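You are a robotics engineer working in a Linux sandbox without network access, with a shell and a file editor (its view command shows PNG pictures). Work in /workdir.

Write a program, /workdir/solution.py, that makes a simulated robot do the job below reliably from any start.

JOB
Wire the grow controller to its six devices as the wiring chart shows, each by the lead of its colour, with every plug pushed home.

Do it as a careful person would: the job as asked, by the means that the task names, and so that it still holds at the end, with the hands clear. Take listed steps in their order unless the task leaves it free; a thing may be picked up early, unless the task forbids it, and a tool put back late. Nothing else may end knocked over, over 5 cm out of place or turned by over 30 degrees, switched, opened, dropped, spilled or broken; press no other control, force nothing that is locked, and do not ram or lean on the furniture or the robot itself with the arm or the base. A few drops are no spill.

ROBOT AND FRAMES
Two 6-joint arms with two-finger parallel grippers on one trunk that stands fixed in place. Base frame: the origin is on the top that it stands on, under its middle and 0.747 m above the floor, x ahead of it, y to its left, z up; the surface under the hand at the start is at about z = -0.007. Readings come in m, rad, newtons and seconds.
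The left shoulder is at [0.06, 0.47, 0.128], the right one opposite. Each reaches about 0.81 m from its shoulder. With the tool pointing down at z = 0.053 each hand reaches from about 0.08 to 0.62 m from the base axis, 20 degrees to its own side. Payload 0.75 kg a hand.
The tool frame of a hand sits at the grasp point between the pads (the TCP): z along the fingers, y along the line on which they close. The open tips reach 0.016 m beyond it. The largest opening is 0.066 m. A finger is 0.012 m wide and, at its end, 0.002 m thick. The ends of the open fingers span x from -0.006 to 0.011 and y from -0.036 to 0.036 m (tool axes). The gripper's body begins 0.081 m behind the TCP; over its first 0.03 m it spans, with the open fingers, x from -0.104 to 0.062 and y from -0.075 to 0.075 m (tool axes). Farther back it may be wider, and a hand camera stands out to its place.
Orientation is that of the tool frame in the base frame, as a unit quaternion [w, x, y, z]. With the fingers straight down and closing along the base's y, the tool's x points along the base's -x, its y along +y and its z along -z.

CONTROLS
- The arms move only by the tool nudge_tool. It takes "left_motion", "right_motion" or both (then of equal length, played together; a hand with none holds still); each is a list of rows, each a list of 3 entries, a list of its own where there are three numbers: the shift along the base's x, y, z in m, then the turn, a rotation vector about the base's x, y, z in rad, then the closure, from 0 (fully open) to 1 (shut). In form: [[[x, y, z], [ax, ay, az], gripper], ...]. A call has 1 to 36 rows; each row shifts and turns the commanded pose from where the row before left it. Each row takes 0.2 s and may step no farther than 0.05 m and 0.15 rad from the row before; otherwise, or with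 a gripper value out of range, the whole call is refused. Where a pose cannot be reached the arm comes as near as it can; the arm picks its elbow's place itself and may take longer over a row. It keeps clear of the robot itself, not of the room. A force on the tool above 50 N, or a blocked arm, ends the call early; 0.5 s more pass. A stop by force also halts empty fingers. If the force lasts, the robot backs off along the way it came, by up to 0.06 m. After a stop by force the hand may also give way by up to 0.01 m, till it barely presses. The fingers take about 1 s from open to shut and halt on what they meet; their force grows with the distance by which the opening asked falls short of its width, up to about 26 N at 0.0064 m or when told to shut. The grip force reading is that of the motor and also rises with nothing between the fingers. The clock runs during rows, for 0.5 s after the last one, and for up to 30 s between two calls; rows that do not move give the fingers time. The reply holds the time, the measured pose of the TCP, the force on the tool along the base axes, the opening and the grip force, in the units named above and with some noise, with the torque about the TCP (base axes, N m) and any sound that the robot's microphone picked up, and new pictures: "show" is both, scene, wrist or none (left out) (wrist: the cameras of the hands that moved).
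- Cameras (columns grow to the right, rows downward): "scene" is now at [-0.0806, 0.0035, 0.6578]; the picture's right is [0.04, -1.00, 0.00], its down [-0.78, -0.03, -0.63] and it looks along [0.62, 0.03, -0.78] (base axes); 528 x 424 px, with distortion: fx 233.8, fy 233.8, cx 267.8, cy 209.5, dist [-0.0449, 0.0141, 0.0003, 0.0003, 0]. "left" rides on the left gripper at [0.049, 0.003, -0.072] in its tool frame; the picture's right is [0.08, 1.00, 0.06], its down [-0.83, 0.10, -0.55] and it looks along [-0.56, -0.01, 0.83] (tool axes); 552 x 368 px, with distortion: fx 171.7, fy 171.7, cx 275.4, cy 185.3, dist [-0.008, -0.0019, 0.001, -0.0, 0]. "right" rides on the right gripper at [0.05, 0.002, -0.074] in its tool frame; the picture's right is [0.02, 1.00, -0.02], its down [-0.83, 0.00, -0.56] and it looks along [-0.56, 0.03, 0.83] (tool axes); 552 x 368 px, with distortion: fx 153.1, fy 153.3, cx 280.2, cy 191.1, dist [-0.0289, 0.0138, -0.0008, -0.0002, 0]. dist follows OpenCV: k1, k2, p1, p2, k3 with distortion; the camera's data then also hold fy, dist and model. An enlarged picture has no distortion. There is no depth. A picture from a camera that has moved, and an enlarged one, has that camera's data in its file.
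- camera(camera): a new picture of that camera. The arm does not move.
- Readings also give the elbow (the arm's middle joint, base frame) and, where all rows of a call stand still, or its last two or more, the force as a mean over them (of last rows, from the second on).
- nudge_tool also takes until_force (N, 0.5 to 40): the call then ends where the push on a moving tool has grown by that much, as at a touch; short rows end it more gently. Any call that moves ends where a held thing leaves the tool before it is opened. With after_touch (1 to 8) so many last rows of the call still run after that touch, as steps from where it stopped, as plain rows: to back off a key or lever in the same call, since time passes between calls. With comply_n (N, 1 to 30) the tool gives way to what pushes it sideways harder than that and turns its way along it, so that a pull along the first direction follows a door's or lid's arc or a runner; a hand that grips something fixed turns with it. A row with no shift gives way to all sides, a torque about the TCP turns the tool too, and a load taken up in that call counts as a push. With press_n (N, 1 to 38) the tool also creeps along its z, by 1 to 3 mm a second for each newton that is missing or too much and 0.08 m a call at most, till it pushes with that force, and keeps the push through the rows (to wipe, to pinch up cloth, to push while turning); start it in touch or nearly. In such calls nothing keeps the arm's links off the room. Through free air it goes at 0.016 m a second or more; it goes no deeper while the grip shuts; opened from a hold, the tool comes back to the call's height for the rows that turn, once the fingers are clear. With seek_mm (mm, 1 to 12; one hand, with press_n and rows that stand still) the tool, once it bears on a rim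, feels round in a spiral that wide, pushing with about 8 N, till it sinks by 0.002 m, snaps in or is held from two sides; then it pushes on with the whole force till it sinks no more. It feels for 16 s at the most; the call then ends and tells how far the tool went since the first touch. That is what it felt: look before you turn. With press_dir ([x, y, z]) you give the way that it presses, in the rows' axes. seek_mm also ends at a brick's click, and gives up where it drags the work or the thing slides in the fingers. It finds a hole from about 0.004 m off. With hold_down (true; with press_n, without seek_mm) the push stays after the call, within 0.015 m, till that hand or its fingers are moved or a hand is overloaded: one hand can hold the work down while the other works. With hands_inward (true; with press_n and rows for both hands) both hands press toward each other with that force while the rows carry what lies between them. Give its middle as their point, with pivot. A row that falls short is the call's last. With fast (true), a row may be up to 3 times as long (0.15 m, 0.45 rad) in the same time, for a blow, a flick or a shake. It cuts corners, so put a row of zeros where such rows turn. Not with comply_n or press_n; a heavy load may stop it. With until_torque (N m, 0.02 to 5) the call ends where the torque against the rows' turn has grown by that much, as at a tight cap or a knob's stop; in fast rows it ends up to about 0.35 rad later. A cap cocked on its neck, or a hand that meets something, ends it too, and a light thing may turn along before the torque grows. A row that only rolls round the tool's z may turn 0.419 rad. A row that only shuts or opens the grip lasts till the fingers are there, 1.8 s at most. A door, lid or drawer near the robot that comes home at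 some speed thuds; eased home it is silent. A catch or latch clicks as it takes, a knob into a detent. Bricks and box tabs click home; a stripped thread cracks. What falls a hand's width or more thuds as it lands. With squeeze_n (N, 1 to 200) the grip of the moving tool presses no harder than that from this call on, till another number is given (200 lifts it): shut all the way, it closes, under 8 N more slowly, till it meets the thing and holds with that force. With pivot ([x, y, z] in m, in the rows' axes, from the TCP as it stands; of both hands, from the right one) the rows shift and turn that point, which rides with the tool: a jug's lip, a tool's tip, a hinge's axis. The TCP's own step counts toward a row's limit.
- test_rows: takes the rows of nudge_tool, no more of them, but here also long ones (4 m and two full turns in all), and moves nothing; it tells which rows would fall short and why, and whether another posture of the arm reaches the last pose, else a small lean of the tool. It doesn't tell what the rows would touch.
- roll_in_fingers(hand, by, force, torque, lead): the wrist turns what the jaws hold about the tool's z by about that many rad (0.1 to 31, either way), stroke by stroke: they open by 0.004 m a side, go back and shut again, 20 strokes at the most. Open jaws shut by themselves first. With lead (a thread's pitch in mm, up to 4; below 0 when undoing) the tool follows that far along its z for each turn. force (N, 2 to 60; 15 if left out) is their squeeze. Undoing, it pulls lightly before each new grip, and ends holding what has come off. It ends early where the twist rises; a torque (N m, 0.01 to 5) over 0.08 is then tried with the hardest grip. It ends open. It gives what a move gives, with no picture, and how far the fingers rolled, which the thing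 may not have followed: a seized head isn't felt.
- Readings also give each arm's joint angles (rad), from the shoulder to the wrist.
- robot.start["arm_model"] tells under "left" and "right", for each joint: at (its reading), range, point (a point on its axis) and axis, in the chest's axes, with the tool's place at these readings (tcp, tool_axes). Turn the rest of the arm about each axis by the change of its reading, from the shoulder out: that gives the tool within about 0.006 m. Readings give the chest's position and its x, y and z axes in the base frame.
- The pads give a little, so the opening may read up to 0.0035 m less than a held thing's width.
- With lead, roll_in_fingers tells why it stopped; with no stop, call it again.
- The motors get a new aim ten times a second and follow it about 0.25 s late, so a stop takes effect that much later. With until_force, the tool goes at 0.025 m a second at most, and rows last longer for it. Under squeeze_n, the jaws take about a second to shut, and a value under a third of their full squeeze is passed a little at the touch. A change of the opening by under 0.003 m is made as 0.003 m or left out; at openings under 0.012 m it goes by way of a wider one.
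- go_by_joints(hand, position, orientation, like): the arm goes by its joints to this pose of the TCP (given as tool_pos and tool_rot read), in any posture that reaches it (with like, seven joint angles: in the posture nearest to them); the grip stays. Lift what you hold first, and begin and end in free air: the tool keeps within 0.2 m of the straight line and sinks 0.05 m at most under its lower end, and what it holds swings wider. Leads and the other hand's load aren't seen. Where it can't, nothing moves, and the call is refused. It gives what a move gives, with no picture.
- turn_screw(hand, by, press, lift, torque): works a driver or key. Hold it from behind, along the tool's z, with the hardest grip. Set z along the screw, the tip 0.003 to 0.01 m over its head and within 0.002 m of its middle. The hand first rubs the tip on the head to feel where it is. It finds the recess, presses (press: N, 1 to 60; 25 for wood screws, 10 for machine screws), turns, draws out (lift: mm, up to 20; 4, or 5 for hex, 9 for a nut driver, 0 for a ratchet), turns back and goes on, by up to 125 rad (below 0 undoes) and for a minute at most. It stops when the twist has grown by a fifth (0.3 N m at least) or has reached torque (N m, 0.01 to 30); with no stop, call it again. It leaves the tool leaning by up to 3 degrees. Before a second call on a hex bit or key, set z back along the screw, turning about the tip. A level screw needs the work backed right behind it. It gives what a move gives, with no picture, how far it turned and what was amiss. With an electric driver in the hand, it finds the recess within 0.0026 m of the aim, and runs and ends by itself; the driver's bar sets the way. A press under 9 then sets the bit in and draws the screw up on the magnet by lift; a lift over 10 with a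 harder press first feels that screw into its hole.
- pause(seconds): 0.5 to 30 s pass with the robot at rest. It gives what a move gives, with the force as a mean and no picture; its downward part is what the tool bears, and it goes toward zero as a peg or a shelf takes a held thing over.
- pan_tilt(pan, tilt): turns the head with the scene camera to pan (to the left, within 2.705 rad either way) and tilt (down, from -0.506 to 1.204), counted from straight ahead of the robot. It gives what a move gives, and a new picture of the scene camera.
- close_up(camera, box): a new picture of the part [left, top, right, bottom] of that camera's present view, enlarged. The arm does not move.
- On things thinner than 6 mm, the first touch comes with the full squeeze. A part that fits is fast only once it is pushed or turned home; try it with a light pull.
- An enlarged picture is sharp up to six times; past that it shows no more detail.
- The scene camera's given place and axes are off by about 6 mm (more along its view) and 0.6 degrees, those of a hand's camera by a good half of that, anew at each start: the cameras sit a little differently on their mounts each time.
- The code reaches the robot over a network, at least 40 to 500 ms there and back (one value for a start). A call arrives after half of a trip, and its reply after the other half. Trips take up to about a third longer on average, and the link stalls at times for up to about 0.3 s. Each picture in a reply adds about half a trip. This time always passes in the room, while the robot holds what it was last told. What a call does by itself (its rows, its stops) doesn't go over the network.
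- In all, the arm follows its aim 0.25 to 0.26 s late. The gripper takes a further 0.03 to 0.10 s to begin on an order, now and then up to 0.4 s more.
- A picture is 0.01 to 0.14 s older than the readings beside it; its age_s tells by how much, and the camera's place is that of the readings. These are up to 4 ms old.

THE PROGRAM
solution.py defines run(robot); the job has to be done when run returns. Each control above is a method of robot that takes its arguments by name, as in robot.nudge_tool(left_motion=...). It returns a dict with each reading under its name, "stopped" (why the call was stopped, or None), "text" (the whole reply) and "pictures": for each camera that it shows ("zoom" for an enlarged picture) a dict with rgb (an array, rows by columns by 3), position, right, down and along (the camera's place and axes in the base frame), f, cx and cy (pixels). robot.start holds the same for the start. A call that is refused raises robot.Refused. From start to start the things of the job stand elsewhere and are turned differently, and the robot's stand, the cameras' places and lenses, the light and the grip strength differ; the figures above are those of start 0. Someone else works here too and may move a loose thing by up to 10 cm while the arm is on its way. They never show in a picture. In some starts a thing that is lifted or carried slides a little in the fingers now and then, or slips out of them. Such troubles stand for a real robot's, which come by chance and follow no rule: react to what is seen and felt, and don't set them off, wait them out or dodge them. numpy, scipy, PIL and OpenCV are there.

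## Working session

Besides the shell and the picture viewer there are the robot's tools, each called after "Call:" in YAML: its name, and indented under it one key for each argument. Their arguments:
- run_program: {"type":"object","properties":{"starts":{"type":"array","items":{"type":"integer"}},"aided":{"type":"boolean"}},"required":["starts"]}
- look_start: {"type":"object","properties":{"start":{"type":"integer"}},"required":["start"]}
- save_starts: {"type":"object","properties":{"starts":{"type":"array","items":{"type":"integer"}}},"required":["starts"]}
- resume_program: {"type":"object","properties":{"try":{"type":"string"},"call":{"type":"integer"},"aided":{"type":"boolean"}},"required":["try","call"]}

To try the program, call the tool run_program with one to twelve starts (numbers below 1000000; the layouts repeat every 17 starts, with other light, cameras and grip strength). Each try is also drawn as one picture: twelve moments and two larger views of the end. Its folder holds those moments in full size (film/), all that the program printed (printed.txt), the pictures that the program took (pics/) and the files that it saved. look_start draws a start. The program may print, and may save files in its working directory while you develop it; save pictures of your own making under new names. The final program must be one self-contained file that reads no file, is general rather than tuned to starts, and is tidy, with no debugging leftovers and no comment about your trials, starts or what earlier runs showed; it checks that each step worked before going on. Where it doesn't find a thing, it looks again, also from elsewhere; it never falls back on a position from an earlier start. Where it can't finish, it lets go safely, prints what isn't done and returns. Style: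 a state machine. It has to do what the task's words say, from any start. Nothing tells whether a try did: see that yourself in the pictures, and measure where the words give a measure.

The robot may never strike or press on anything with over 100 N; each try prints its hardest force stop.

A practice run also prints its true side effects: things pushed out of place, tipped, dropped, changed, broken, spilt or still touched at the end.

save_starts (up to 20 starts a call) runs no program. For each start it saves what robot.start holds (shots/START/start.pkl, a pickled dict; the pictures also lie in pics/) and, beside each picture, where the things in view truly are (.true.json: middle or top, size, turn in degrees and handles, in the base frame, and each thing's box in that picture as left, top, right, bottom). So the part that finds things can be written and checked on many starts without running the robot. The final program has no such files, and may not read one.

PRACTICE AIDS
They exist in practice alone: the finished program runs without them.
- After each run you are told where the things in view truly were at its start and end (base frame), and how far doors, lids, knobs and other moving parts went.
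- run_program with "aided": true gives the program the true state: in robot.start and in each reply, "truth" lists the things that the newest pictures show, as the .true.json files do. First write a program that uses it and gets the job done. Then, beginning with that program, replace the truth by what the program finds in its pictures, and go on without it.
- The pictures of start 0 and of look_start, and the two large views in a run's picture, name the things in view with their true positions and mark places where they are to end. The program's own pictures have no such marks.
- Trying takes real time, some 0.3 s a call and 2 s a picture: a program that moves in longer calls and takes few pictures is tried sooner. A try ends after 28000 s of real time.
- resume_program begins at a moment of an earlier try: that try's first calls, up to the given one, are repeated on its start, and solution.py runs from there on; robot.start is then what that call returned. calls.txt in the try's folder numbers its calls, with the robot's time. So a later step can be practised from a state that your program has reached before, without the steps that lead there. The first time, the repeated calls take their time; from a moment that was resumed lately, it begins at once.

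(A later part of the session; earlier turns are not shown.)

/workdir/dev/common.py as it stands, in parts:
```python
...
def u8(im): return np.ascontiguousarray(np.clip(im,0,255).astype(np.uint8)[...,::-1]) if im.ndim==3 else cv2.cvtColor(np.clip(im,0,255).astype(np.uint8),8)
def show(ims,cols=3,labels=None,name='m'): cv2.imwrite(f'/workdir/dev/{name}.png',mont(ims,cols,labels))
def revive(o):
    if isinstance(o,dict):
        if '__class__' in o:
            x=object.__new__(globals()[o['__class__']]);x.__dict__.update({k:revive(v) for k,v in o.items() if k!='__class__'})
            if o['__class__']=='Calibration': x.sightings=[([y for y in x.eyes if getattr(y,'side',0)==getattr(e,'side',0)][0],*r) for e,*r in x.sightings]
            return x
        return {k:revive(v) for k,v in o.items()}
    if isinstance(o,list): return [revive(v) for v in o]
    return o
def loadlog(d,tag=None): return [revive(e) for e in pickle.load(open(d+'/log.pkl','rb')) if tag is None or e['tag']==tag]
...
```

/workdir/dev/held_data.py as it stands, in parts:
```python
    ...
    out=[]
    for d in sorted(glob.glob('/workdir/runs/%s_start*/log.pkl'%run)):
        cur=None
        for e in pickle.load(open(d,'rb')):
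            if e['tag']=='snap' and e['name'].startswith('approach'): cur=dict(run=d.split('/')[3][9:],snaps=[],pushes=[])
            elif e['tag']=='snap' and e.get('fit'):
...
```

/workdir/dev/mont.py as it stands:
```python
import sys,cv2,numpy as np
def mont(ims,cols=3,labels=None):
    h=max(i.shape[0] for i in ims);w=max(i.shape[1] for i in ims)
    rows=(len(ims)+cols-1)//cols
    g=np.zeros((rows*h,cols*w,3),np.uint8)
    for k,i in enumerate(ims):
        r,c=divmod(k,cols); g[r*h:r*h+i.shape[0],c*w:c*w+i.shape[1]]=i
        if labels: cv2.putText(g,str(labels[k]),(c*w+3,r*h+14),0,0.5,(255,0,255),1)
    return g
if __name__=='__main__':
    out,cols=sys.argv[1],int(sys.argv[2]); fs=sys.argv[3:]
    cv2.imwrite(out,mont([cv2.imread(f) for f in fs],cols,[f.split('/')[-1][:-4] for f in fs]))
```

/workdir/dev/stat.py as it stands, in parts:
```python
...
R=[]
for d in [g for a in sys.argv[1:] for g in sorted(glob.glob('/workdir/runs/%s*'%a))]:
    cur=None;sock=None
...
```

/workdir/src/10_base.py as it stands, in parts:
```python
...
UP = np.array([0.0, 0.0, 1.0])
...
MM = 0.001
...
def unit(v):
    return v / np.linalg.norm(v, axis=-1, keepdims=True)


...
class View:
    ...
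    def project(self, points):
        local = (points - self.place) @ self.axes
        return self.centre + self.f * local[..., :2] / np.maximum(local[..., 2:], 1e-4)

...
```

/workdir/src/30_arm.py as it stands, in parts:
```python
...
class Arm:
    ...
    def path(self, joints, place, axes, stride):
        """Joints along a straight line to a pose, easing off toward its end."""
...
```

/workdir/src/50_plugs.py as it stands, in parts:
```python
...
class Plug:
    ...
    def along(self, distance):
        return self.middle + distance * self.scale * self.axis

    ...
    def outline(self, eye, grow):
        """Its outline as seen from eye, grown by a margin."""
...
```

View /workdir/dev/m.png

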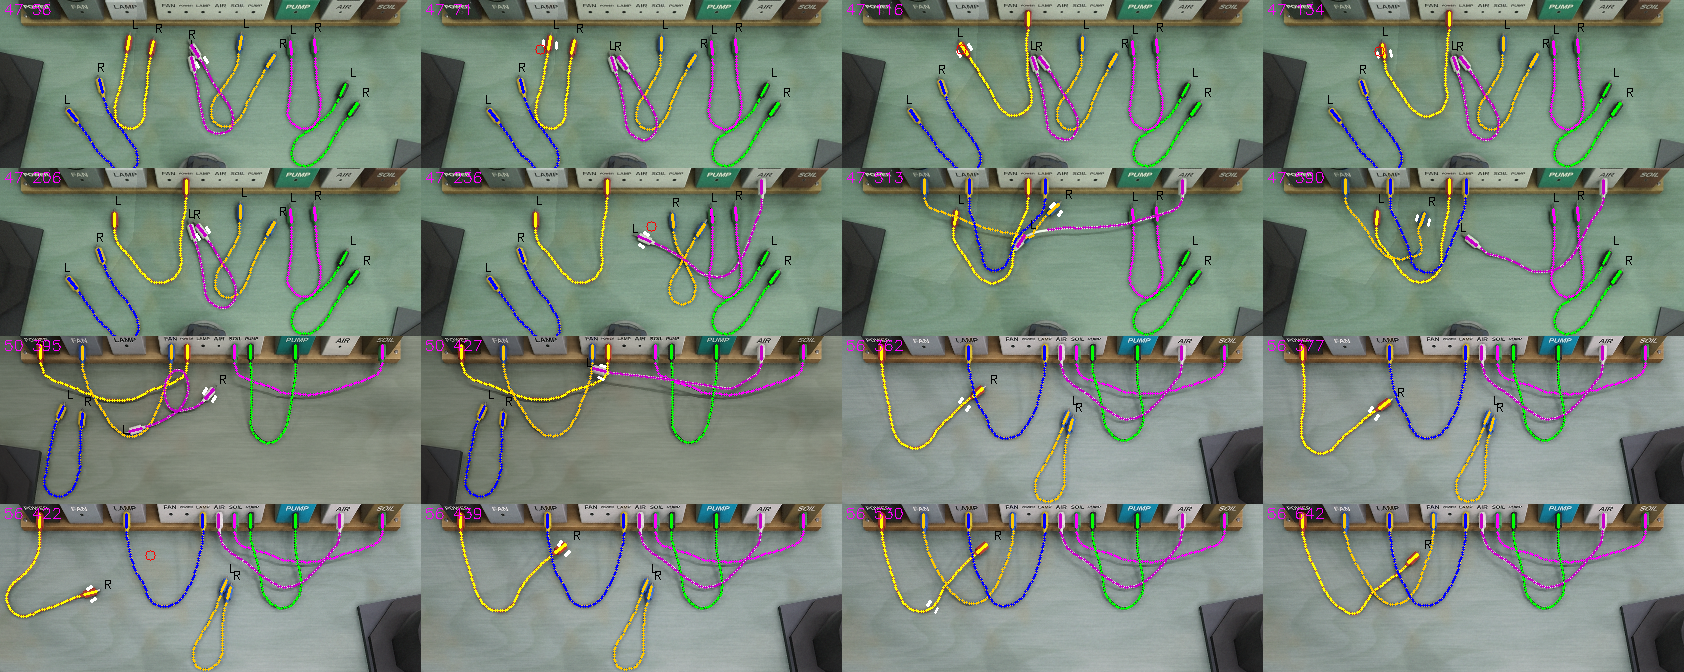

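```bash
cd /workdir && cat > dev/snaps.py <<'E'
from common import *
# snaps.py RUN_S:call,call,.. ... [scale]   (wrist views, with fitted outline)
sc=next((float(a) for a in sys.argv[1:] if ':' not in a),.6);ims=[];lab=[]
for a in [a for a in sys.argv[1:] if ':' in a]:
    r,calls=a.split(':');L=loadlog('/workdir/runs/'+r.replace('_','_start'),'snap')
    for e in [min(L,key=lambda e:abs(e['call']-int(c))) for c in calls.split(',')]:
        v=e['view'];im=u8(v.rgb);p=e.get('plug')
        if e.get('fit'): place,axes=e['arm'].pose;h=e['fit'];p=replace(h,middle=place+axes@h.middle,axis=axes@h.axis)
        for q,col in((p,(255,0,255)),(e.get('found'),(0,255,0))):
            for x in v.project(q.outline(v.place,0))[0] if q else(): cv2.circle(im,tuple(int(k*16) for k in x),22,col,-1,cv2.LINE_AA,4)
        ims.append(cv2.resize(im,None,fx=sc,fy=sc,interpolation=cv2.INTER_AREA)[::-1,::-1]);lab.append('%s %d %s'%(r[4:],e['call'],e['name']))
show(ims,int(1700/(552*sc)),lab)
E
python dev/snaps.py 024_47:247,283,554 024_49:84,126 024_54:251,260,371 024_48:250,286 024_61:325,217 0.75
```

```text
(no output)
```

View /workdir/dev/m.png

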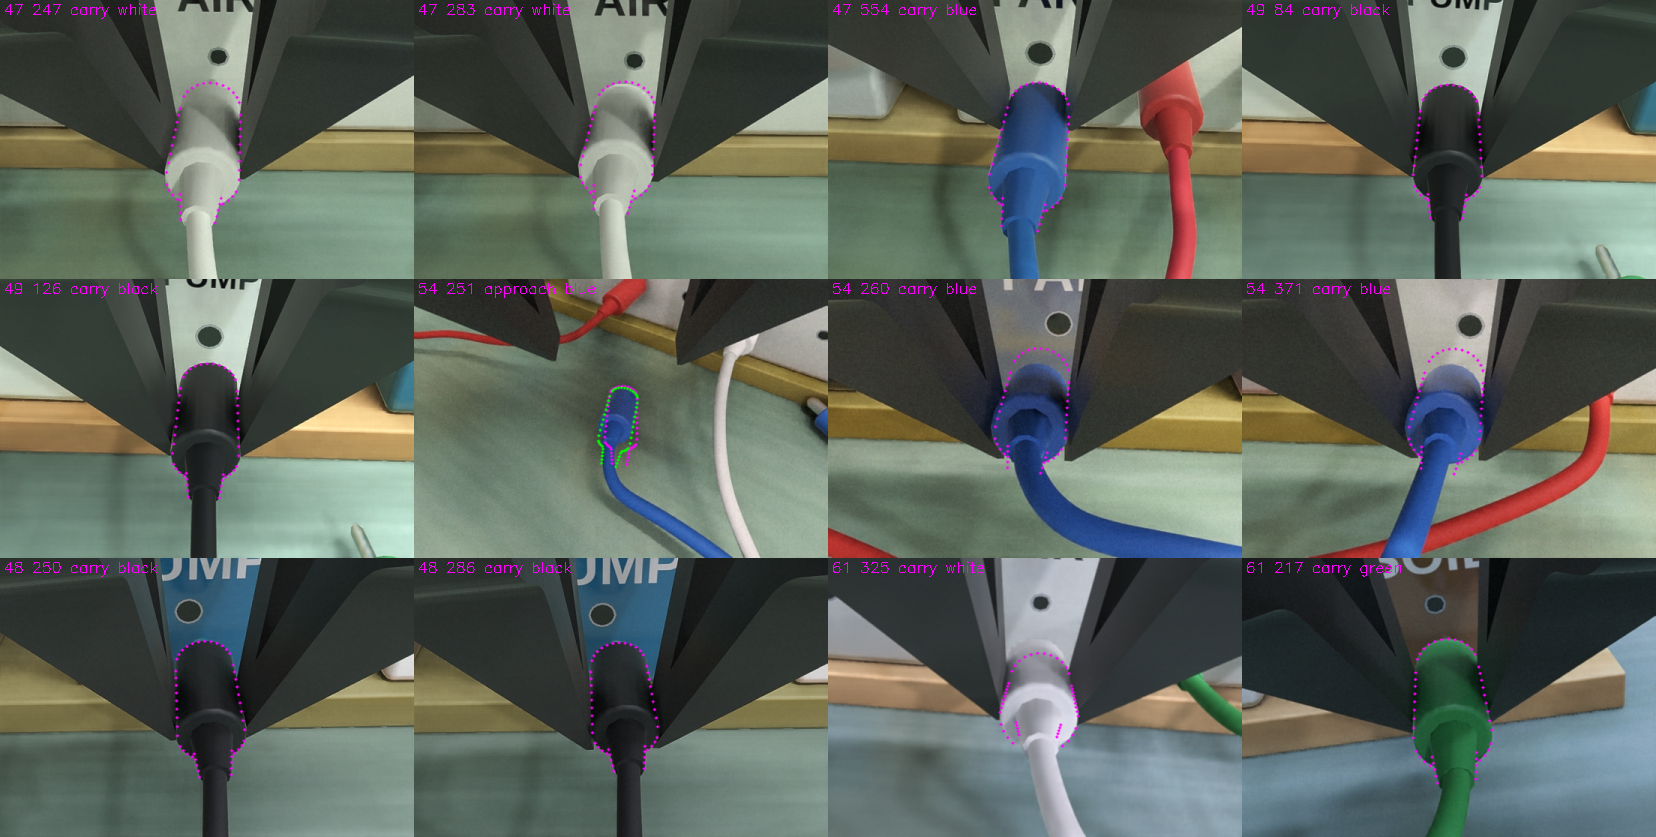

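```bash
cd /workdir && cat dev/held_data.py; cat > dev/hd.py <<'E'
from common import *
# hd.py RUN.. -> /tmp/hd.pkl : one record per pick: hover snap, carry snaps, final tip
out=[]
for d in [g for a in sys.argv[1:] for g in sorted(glob.glob('/workdir/runs/%s*'%a))]:
    if not os.path.exists(d+'/log.pkl'): continue
    cur=None
    for e in pickle.load(open(d+'/log.pkl','rb')):
        if e['tag']=='snap':
            e=revive(e)
            if e['name'].startswith('approach'): cur=dict(run=d[14:].replace('start',''),hover=e,held=[],pushes=[],snap=None);out.append(cur)
            elif cur: cur['held'].append(e)
        elif e['tag']=='push' and cur: cur['pushes'].append((e['force'],e['tip'],e['pose']))
        elif e['tag']=='call' and cur and e['r'].get('heard')=='snap': cur['snap']=len(cur['pushes'])
def plain(o):
    if isinstance(o,dict): return {k:plain(v) for k,v in o.items()}
    if isinstance(o,(list,tuple)): return [plain(v) for v in o]
    if hasattr(o,'__dict__'): return {'__class__':type(o).__name__,**{k:plain(v) for k,v in o.__dict__.items() if k!='robot'}}
    return o
pickle.dump(plain(out),open('/tmp/hd.pkl','wb'));print(len(out),sum(len(r['held']) for r in out))
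E
python dev/hd.py 024; cat > dev/t_z.py <<'E'
from common import *
D=revive(pickle.load(open('/tmp/hd.pkl','rb')));H=[(r['run'],e) for r in D for e in r['held'][1:]];ims=[];lab=[]
for c in('yellow','red','green','white','black'):
  for run,e in sorted([h for h in H if h[1]['fit'].colour==c],key=lambda h:-h[1]['fit'].score)[:4:3]:
    v=e['view'];place,axes=e['arm'].pose;h=e['fit'];p=replace(h,middle=place+axes@h.middle,axis=axes@h.axis)
    c0=v.project(p.along(-.004)).astype(int);k=3;x0,y0=c0[0]-55,c0[1]-85;im=u8(v.rgb)[y0:y0+170,x0:x0+110]
    if c=='black': im=np.clip(im*3.,0,255).astype(np.uint8)
    im=cv2.resize(im,None,fx=k,fy=k,interpolation=cv2.INTER_CUBIC);s=unit(np.cross(UP,p.axis));u=np.cross(p.axis,s)
    for a,r,col in((-12,7,(255,0,255)),(-13,6,(255,255,0)),(-23,2.9,(255,0,0)),(12.4,6.8,(255,0,255))):
        for t in np.arange(0,6.28,.39):
            x=(v.project(p.along(a*MM)+r*MM*p.scale*(np.cos(t)*s+np.sin(t)*u))-[x0,y0]+.5)*k-.5;cv2.circle(im,tuple(int(q*16) for q in x),14,col,-1,cv2.LINE_AA,4)
    ims.append(im[::-1,::-1]);lab.append('%s %d'%(run,e['call']))
show(ims,5,lab)
E
python dev/t_z.py
```

```text
from common import *
# collects (snaps, pushes) per insertion of some runs into /tmp/held_RUN.pkl
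for run in sys.argv[1:]:
    out=[]
    for d in sorted(glob.glob('/workdir/runs/%s_start*/log.pkl'%run)):
        cur=None
        for e in pickle.load(open(d,'rb')):
            if e['tag']=='snap' and e['name'].startswith('approach'): cur=dict(run=d.split('/')[3][9:],snaps=[],pushes=[])
            elif e['tag']=='snap' and e.get('fit'):
                if not cur['snaps']: out.append(cur)
                cur['snaps'].append(e)
            elif e['tag']=='push': cur['pushes'].append(e)
    pickle.dump(out,open('/tmp/held_%s.pkl'%run,'wb'));print(run,len(out))
262 302
```

View /workdir/dev/m.png

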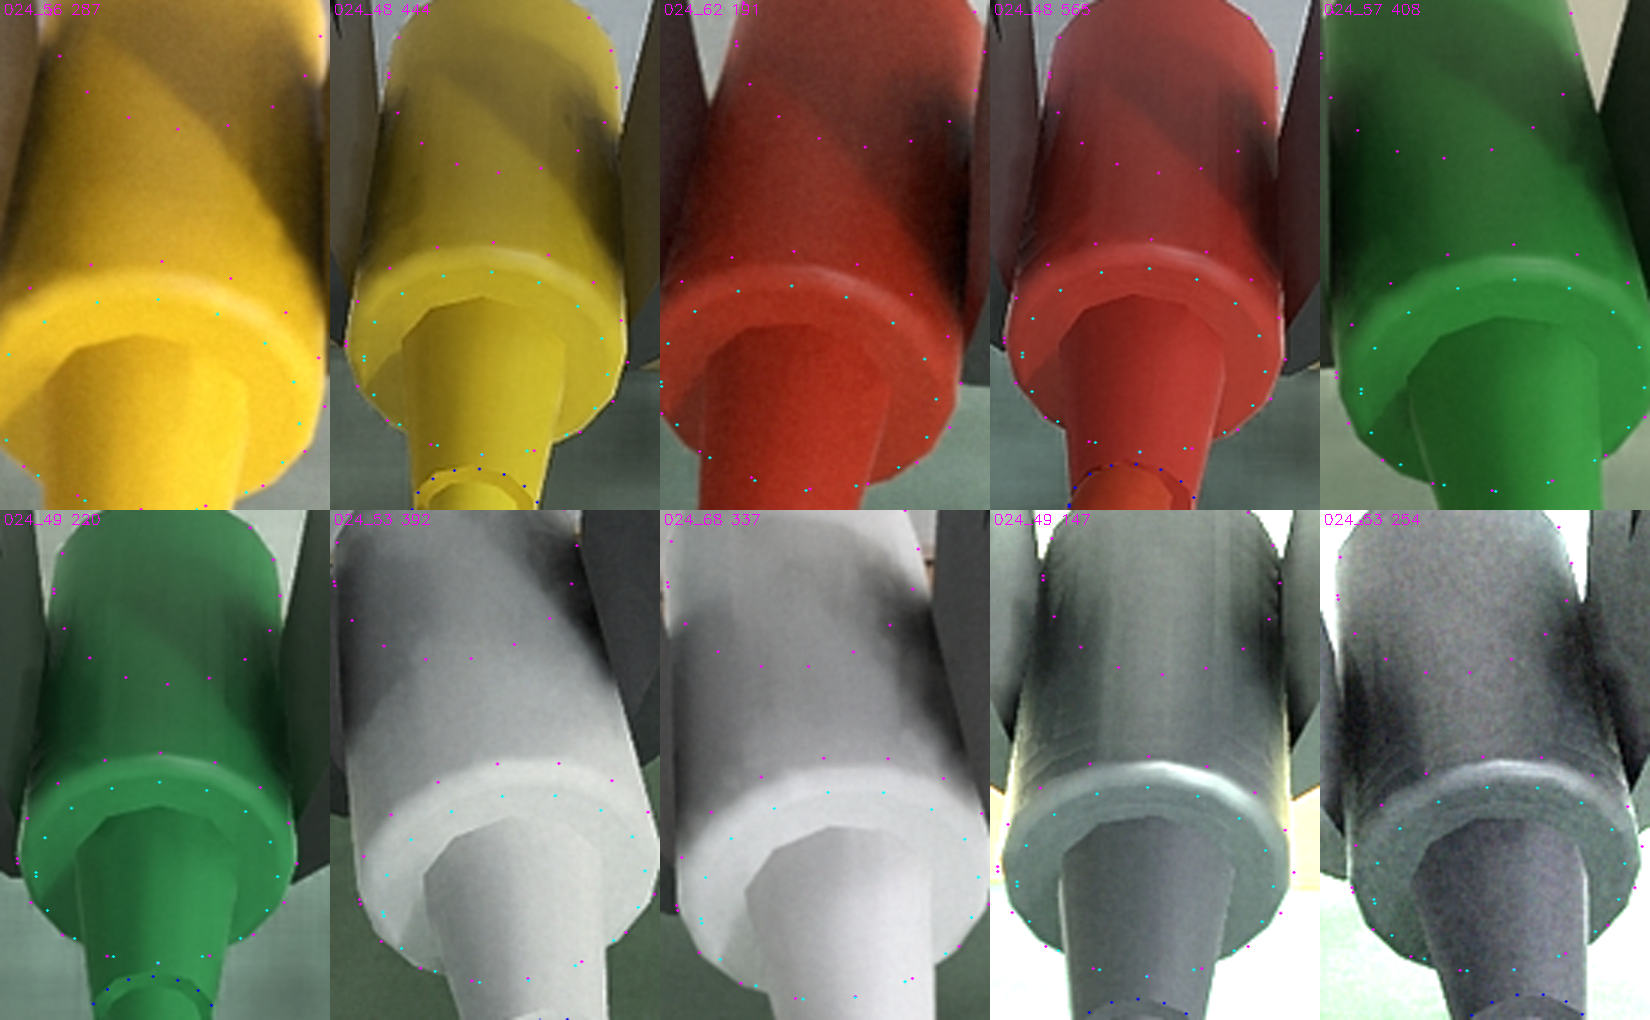

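```bash
cd /workdir && wc -l src/*.py && cat src/10_base.py src/20_rack.py
```

```text
  171 src/10_base.py
  139 src/20_rack.py
   46 src/25_chart.py
  236 src/30_arm.py
   43 src/35_room.py
  122 src/40_calibration.py
  227 src/50_plugs.py
   65 src/55_leads.py
  246 src/60_plan.py
  511 src/70_job.py
 1806 total
"""Wire the grow controller to its six devices as the wiring chart shows.

The head camera finds the sockets and reads the chart. Each arm then calibrates itself on
the sockets with its hand camera. A state machine takes the plugs one by one from the table
to their sockets, checks every step by eye or by feel, and inspects all twelve at the end.
"""
from collections import Counter
from dataclasses import dataclass, replace
from functools import partial
from itertools import chain, islice, permutations, product

import cv2
import numpy as np
from scipy import ndimage
from scipy.optimize import least_squares, linear_sum_assignment, minimize
from scipy.spatial.distance import cdist
from scipy.spatial.transform import Rotation

UP = np.array([0.0, 0.0, 1.0])
DEG = np.pi / 180
MM = 0.001


class Trouble(Exception):
    """A step did not work; the state machine decides how to go on."""


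# ---------------------------------------------------------------- geometry and pictures

def unit(v):
    return v / np.linalg.norm(v, axis=-1, keepdims=True)


def turn(rotvec):
    return Rotation.from_rotvec(rotvec).as_matrix()


def turn_between(a, b):
    """The rotation vector that takes orientation a to orientation b."""
    return Rotation.from_matrix(b @ a.T).as_rotvec()


def wrap(angle):
    return (angle + np.pi) % (2 * np.pi) - np.pi


def level(heading):
    return np.stack([np.cos(heading), np.sin(heading), np.zeros_like(heading)], axis=-1)


def hand_axes(heading, tilt, roll=0.0):
    """Fingers down, leaning ahead by tilt and rolled about the heading."""
    return (turn(UP * heading) @ turn([roll, 0, 0]) @ turn([0, -tilt, 0])
            @ np.diag([-1.0, 1.0, -1.0]))


def plane_grid(origin, down, right, rows, columns, step):
    """Points of a plane, as an image: rows and columns are (from, to) along its two axes."""
    a = np.arange(rows[0], rows[1] + step / 2, step)
    b = np.arange(columns[0], columns[1] + step / 2, step)
    return origin + a[:, None, None] * np.asarray(down) + b[None, :, None] * np.asarray(right)


def blur(image, sigma):
    return cv2.GaussianBlur(np.ascontiguousarray(image, np.float32), (0, 0), sigma)


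def disc(radius):
    size = 2 * int(round(radius)) + 1
    return cv2.getStructuringElement(cv2.MORPH_ELLIPSE, (size, size))


def peak_of(score):
    return np.unravel_index(np.argmax(score), score.shape)


class View:
    """An undistorted picture with the place and the axes of its camera."""

    def __init__(self, picture):
        self.rgb = picture["rgb"]
        self.f = picture["f"]
        self.centre = np.array([picture["cx"], picture["cy"]]) - 0.5
        self.read_place = np.array(picture["position"], float)
        axes = np.column_stack([picture[name] for name in ("right", "down", "along")])
        self.read_axes = Rotation.from_matrix(axes).as_matrix()
        self.place, self.axes = self.read_place, self.read_axes
        self.joints = self.opening = None

    def project(self, points):
        local = (points - self.place) @ self.axes
        return self.centre + self.f * local[..., :2] / np.maximum(local[..., 2:], 1e-4)

    def pixel_at(self, point):
        return np.linalg.norm(point - self.place) / self.f

    def margin(self, points):
        """How many pixels the points lie inside the picture; below zero outside."""
        pixels = self.project(points)
        return np.minimum(pixels, np.array(self.rgb.shape[1::-1]) - 1 - pixels).min(-1)

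    def sample(self, points, image=None):
        """The picture, or an image made from it, at a two-dimensional array of points."""
        image = self.rgb.astype(np.float32) if image is None else image
        pixels = np.clip(self.project(points), -9, 9999).astype(np.float32)
        return cv2.remap(image, pixels, None, cv2.INTER_LINEAR, borderMode=cv2.BORDER_REPLICATE)

    def values(self, points, image):
        """A one-channel image made from the picture, at any points; zero outside."""
        return ndimage.map_coordinates(image, np.moveaxis(self.project(points), -1, 0)[::-1], order=1)


def mosaic(views, points):
    """The points' colours, each from the view that holds it best, and where any view does."""
    image = np.zeros(points.shape, np.float32)
    best = np.zeros(points.shape[:2])
    for view in views:
        margin = view.margin(points)
        better = margin > best
        image[better] = view.sample(points)[better]
        best[better] = margin[better]
    return image, best > 0


def close_up(robot, camera, direction, half_width):
    """An enlarged picture round a direction (camera axes), half_width wide as a tangent."""
    lens = robot.start["pictures"][camera]
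    size = np.array(lens["rgb"].shape[1::-1], float)
    flat = direction[:2] / max(direction[2], 0.2 * np.linalg.norm(direction))
    k1, k2 = lens["dist"][:2] if "dist" in lens else (0.0, 0.0)
    square = min(flat @ flat, 2.0)
    middle = [lens["cx"], lens["cy"]] + lens["f"] * flat * (1 + k1 * square + k2 * square ** 2)
    half = min(half_width * lens["f"], size[0] / 2) * size / size[0]
    middle = np.clip(middle, half, size - half)
    box = [float(value) for value in np.r_[middle - half, middle + half]]
    return View(robot.close_up(camera=camera, box=box)["pictures"]["zoom"])


class Head:
    """The scene camera, with the correction of its pose that calibration finds."""

    def __init__(self, robot):
        self.robot = robot
        self.error = np.zeros(6)
        self.view = None

    def aim(self, pan, tilt):
        self.view = View(self.robot.pan_tilt(pan=pan, tilt=tilt)["pictures"]["scene"])

    def camera_pose(self, view, error):
        return view.read_place + view.read_axes @ error[3:], view.read_axes @ turn(error[:3])

    def correct(self, view):
        view.place, view.axes = self.camera_pose(view, self.error)
        return view

    def look(self, point, half_width):
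        self.correct(self.view)
        direction = (point - self.view.place) @ self.view.axes
        return self.correct(close_up(self.robot, "scene", direction, half_width))

    def cover(self, points):
        """The closest view that holds all the points."""
        self.correct(self.view)
        local = (np.array(points) - self.view.place) @ self.view.axes
        low, high = np.percentile(local / local[:, 2:], (0, 100), axis=0)
        rows, columns = self.view.rgb.shape[:2]
        half_width = ((high - low) * [1, columns / rows, 0]).max() / 2
        return self.correct(close_up(self.robot, "scene", (low + high) / 2, half_width))


# ---------------------------------------------------------------- the rack and the chart

SOCKET_HEIGHT = 0.037                   # of a socket's axis over the table
HOLE_RADII = (0.0021, 0.0031)           # for thin pins and for thick pins
BOARD_LIP = 0.010                       # the board stands out so far before the faces
RACK_HALF_LENGTH = 0.39
NOMINAL_PITCH = 0.032                   # of the ports; rack and plugs share one scale
CHART_FOOT = (0.135, 0.060)             # behind the faces, and over the sockets
CHART_LEAN = 28 * DEG


class Rack:
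    """Sockets 0 to 5 are the controller's and 6 to 11 the devices', each from left to right.

    shape: the controller's middle, the heading into the sockets, their pitch, and for each
    device's socket how far it lies behind, left of and above that middle.
    """

    def __init__(self, shape):
        self.shape = np.array(shape, float)
        self.centre, self.heading, self.pitch = self.shape[:3], self.shape[3], self.shape[4]
        self.scale = self.pitch / NOMINAL_PITCH
        self.axes = turn(UP * self.heading)
        self.inward, self.left = self.axes[:, 0], self.axes[:, 1]
        ports = np.outer(2.5 - np.arange(6), [0, self.pitch, 0])
        self.sockets = self.centre + np.vstack([ports, self.shape[5:].reshape(6, 3)]) @ self.axes.T

    def local(self, points):
        return (points - self.centre) @ self.axes

    def point(self, before, left, above):
        return self.centre + self.axes @ [-before, left, above]


def hole_score(grey, step, radius):
    """How much darker a disc round each pixel is than nearly all of its rim."""
    smooth = blur(grey, max(0.3 * MM / step, 0.6))
    core = disc(0.6 * radius / step).astype(np.float32)
    inside = cv2.filter2D(smooth, -1, core / core.sum())
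    reach = (radius + 0.3 * MM) / step
    rim = [ndimage.shift(smooth, (reach * np.sin(a), reach * np.cos(a)), order=1, mode="nearest")
           for a in np.arange(12) * np.pi / 6]
    return np.sort(rim, axis=0)[:3].mean(0) - inside


def log_grey(rgb):
    return np.log(rgb.mean(-1) + 20.0)


def fit_hole(view, rack, guess, radius):
    """The middle and radius of the hole at guess on the face plane, or None if none is there."""
    angles = np.arange(36) * np.pi / 18
    spokes = np.outer(np.cos(angles), rack.left) + np.outer(np.sin(angles), UP)
    radii = np.linspace(0.3, 1.7, 57) * radius
    basis = np.column_stack([np.cos(angles), np.sin(angles), np.ones(36)])
    grey = view.rgb.mean(-1, dtype=np.float32)
    centre = guess
    for _ in range(3):
        points = centre + radii[None, :, None] * spokes[:, None]
        if view.margin(points).min() < 0:
            return None
        rise = ndimage.gaussian_filter(view.sample(points, grey), (0.7, 2.0), order=(0, 1),
                                       mode=("wrap", "nearest"))
        edge = radii[rise.argmax(1)]
        weight = np.ones(36)
        for tolerance in (0.3, 0.2, 0.1, 0.07):
            fit = np.linalg.lstsq(basis * weight[:, None], edge * weight, rcond=None)[0]
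            miss = np.abs(basis @ fit - edge) / radius
            weight = 1 / (1 + (miss / tolerance) ** 2)
        centre = centre + fit[0] * rack.left + fit[1] * UP
    if np.mean(miss < 0.13) < 0.7 or not 0.7 < fit[2] / radius < 1.35:
        return None
    return centre, fit[2]


def find_hole(view, rack, guess, radius, reach):
    """The hole within reach of guess on the face plane, or None."""
    step, span = 0.25 * MM, reach + 2 * radius
    grid = plane_grid(guess, -UP, -rack.left, (-span, span), (-span, span), step)
    score = hole_score(log_grey(view.sample(grid)), step, radius)
    score[(np.linalg.norm(grid - guess, axis=2) > reach) | (view.margin(grid) < 3)] = 0
    found = fit_hole(view, rack, grid[peak_of(score)], radius) if score.max() > 0.06 else None
    return found[0] if found else None


def find_port_row(views, around):
    """Six dark dots in an even row at socket height, from left to right, or None."""
    step = 0.5 * MM
    grid = plane_grid(around, [-1, 0, 0], [0, -1, 0], (-0.2, 0.2), (-0.24, 0.24), step)
    top, seen = mosaic(views, grid)
    grey = blur(log_grey(top), 1.0)
    ring = cv2.circle(np.zeros((21, 21), np.uint8), (10, 10), 10, 1)
    score = np.where(seen, cv2.erode(grey, ring) - grey, 0)
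    peaks = (score == ndimage.maximum_filter(score, 11)) & (score > 0.25)
    dots, strength = grid[peaks], score[peaks]
    best, best_strength = None, 0.0
    for first in dots:
        for span in dots - first:
            if span[1] < -0.1 and 0.125 < np.linalg.norm(span) < 0.19:
                even = first + np.outer(np.arange(6) / 5, span)
                distance = np.linalg.norm(even[:, None] - dots, axis=2)
                nearest = distance.argmin(1)
                if distance.min(1).max() < 2.5 * MM and strength[nearest].sum() > best_strength:
                    best, best_strength = dots[nearest], strength[nearest].sum()
    return best


def find_sockets(views, row):
    """The rack and its holes' radii, from the controller's row and views of the whole front."""
    stride = np.polyfit(np.arange(6), row, 1)[0]
    shape = np.r_[row.mean(0), np.arctan2(stride[0], -stride[1]), np.linalg.norm(stride)]
    rack = Rack(np.r_[shape, np.zeros(18)])
    step = 0.3 * MM
    grid = plane_grid(rack.centre, -UP, -rack.left, (-0.011, 0.012),
                      (-RACK_HALF_LENGTH, RACK_HALF_LENGTH), step)
    front, seen = mosaic(views, grid)
    score = np.max([hole_score(log_grey(front), step, radius) for radius in HOLE_RADII], axis=0)
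    local = rack.local(grid)
    score[~seen | (np.abs(local[..., 2] + MM) > 6 * MM)] = 0
    devices = []
    for side in (1, -1):
        free = np.where(side * local[..., 1] > 3.8 * rack.pitch, score, 0)
        for _ in range(3):
            if free.max() < 0.04:
                return None
            devices.append(local[peak_of(free)])
            free[np.abs(local[..., 1] - devices[-1][1]) < 0.05] = 0
    rack = Rack(np.r_[shape, np.ravel(sorted(devices, key=lambda place: -place[1]))])
    radii = []
    for socket in rack.sockets:
        view = max(views, key=lambda v: v.margin(socket))
        fits = [fit_hole(view, rack, socket, radius) for radius in HOLE_RADII]
        if not any(fits):
            return None
        measured = np.mean([fit[1] for fit in fits if fit])
        radii.append(min(HOLE_RADII, key=lambda radius: abs(np.log(radius / measured))))
    return rack, radii
```

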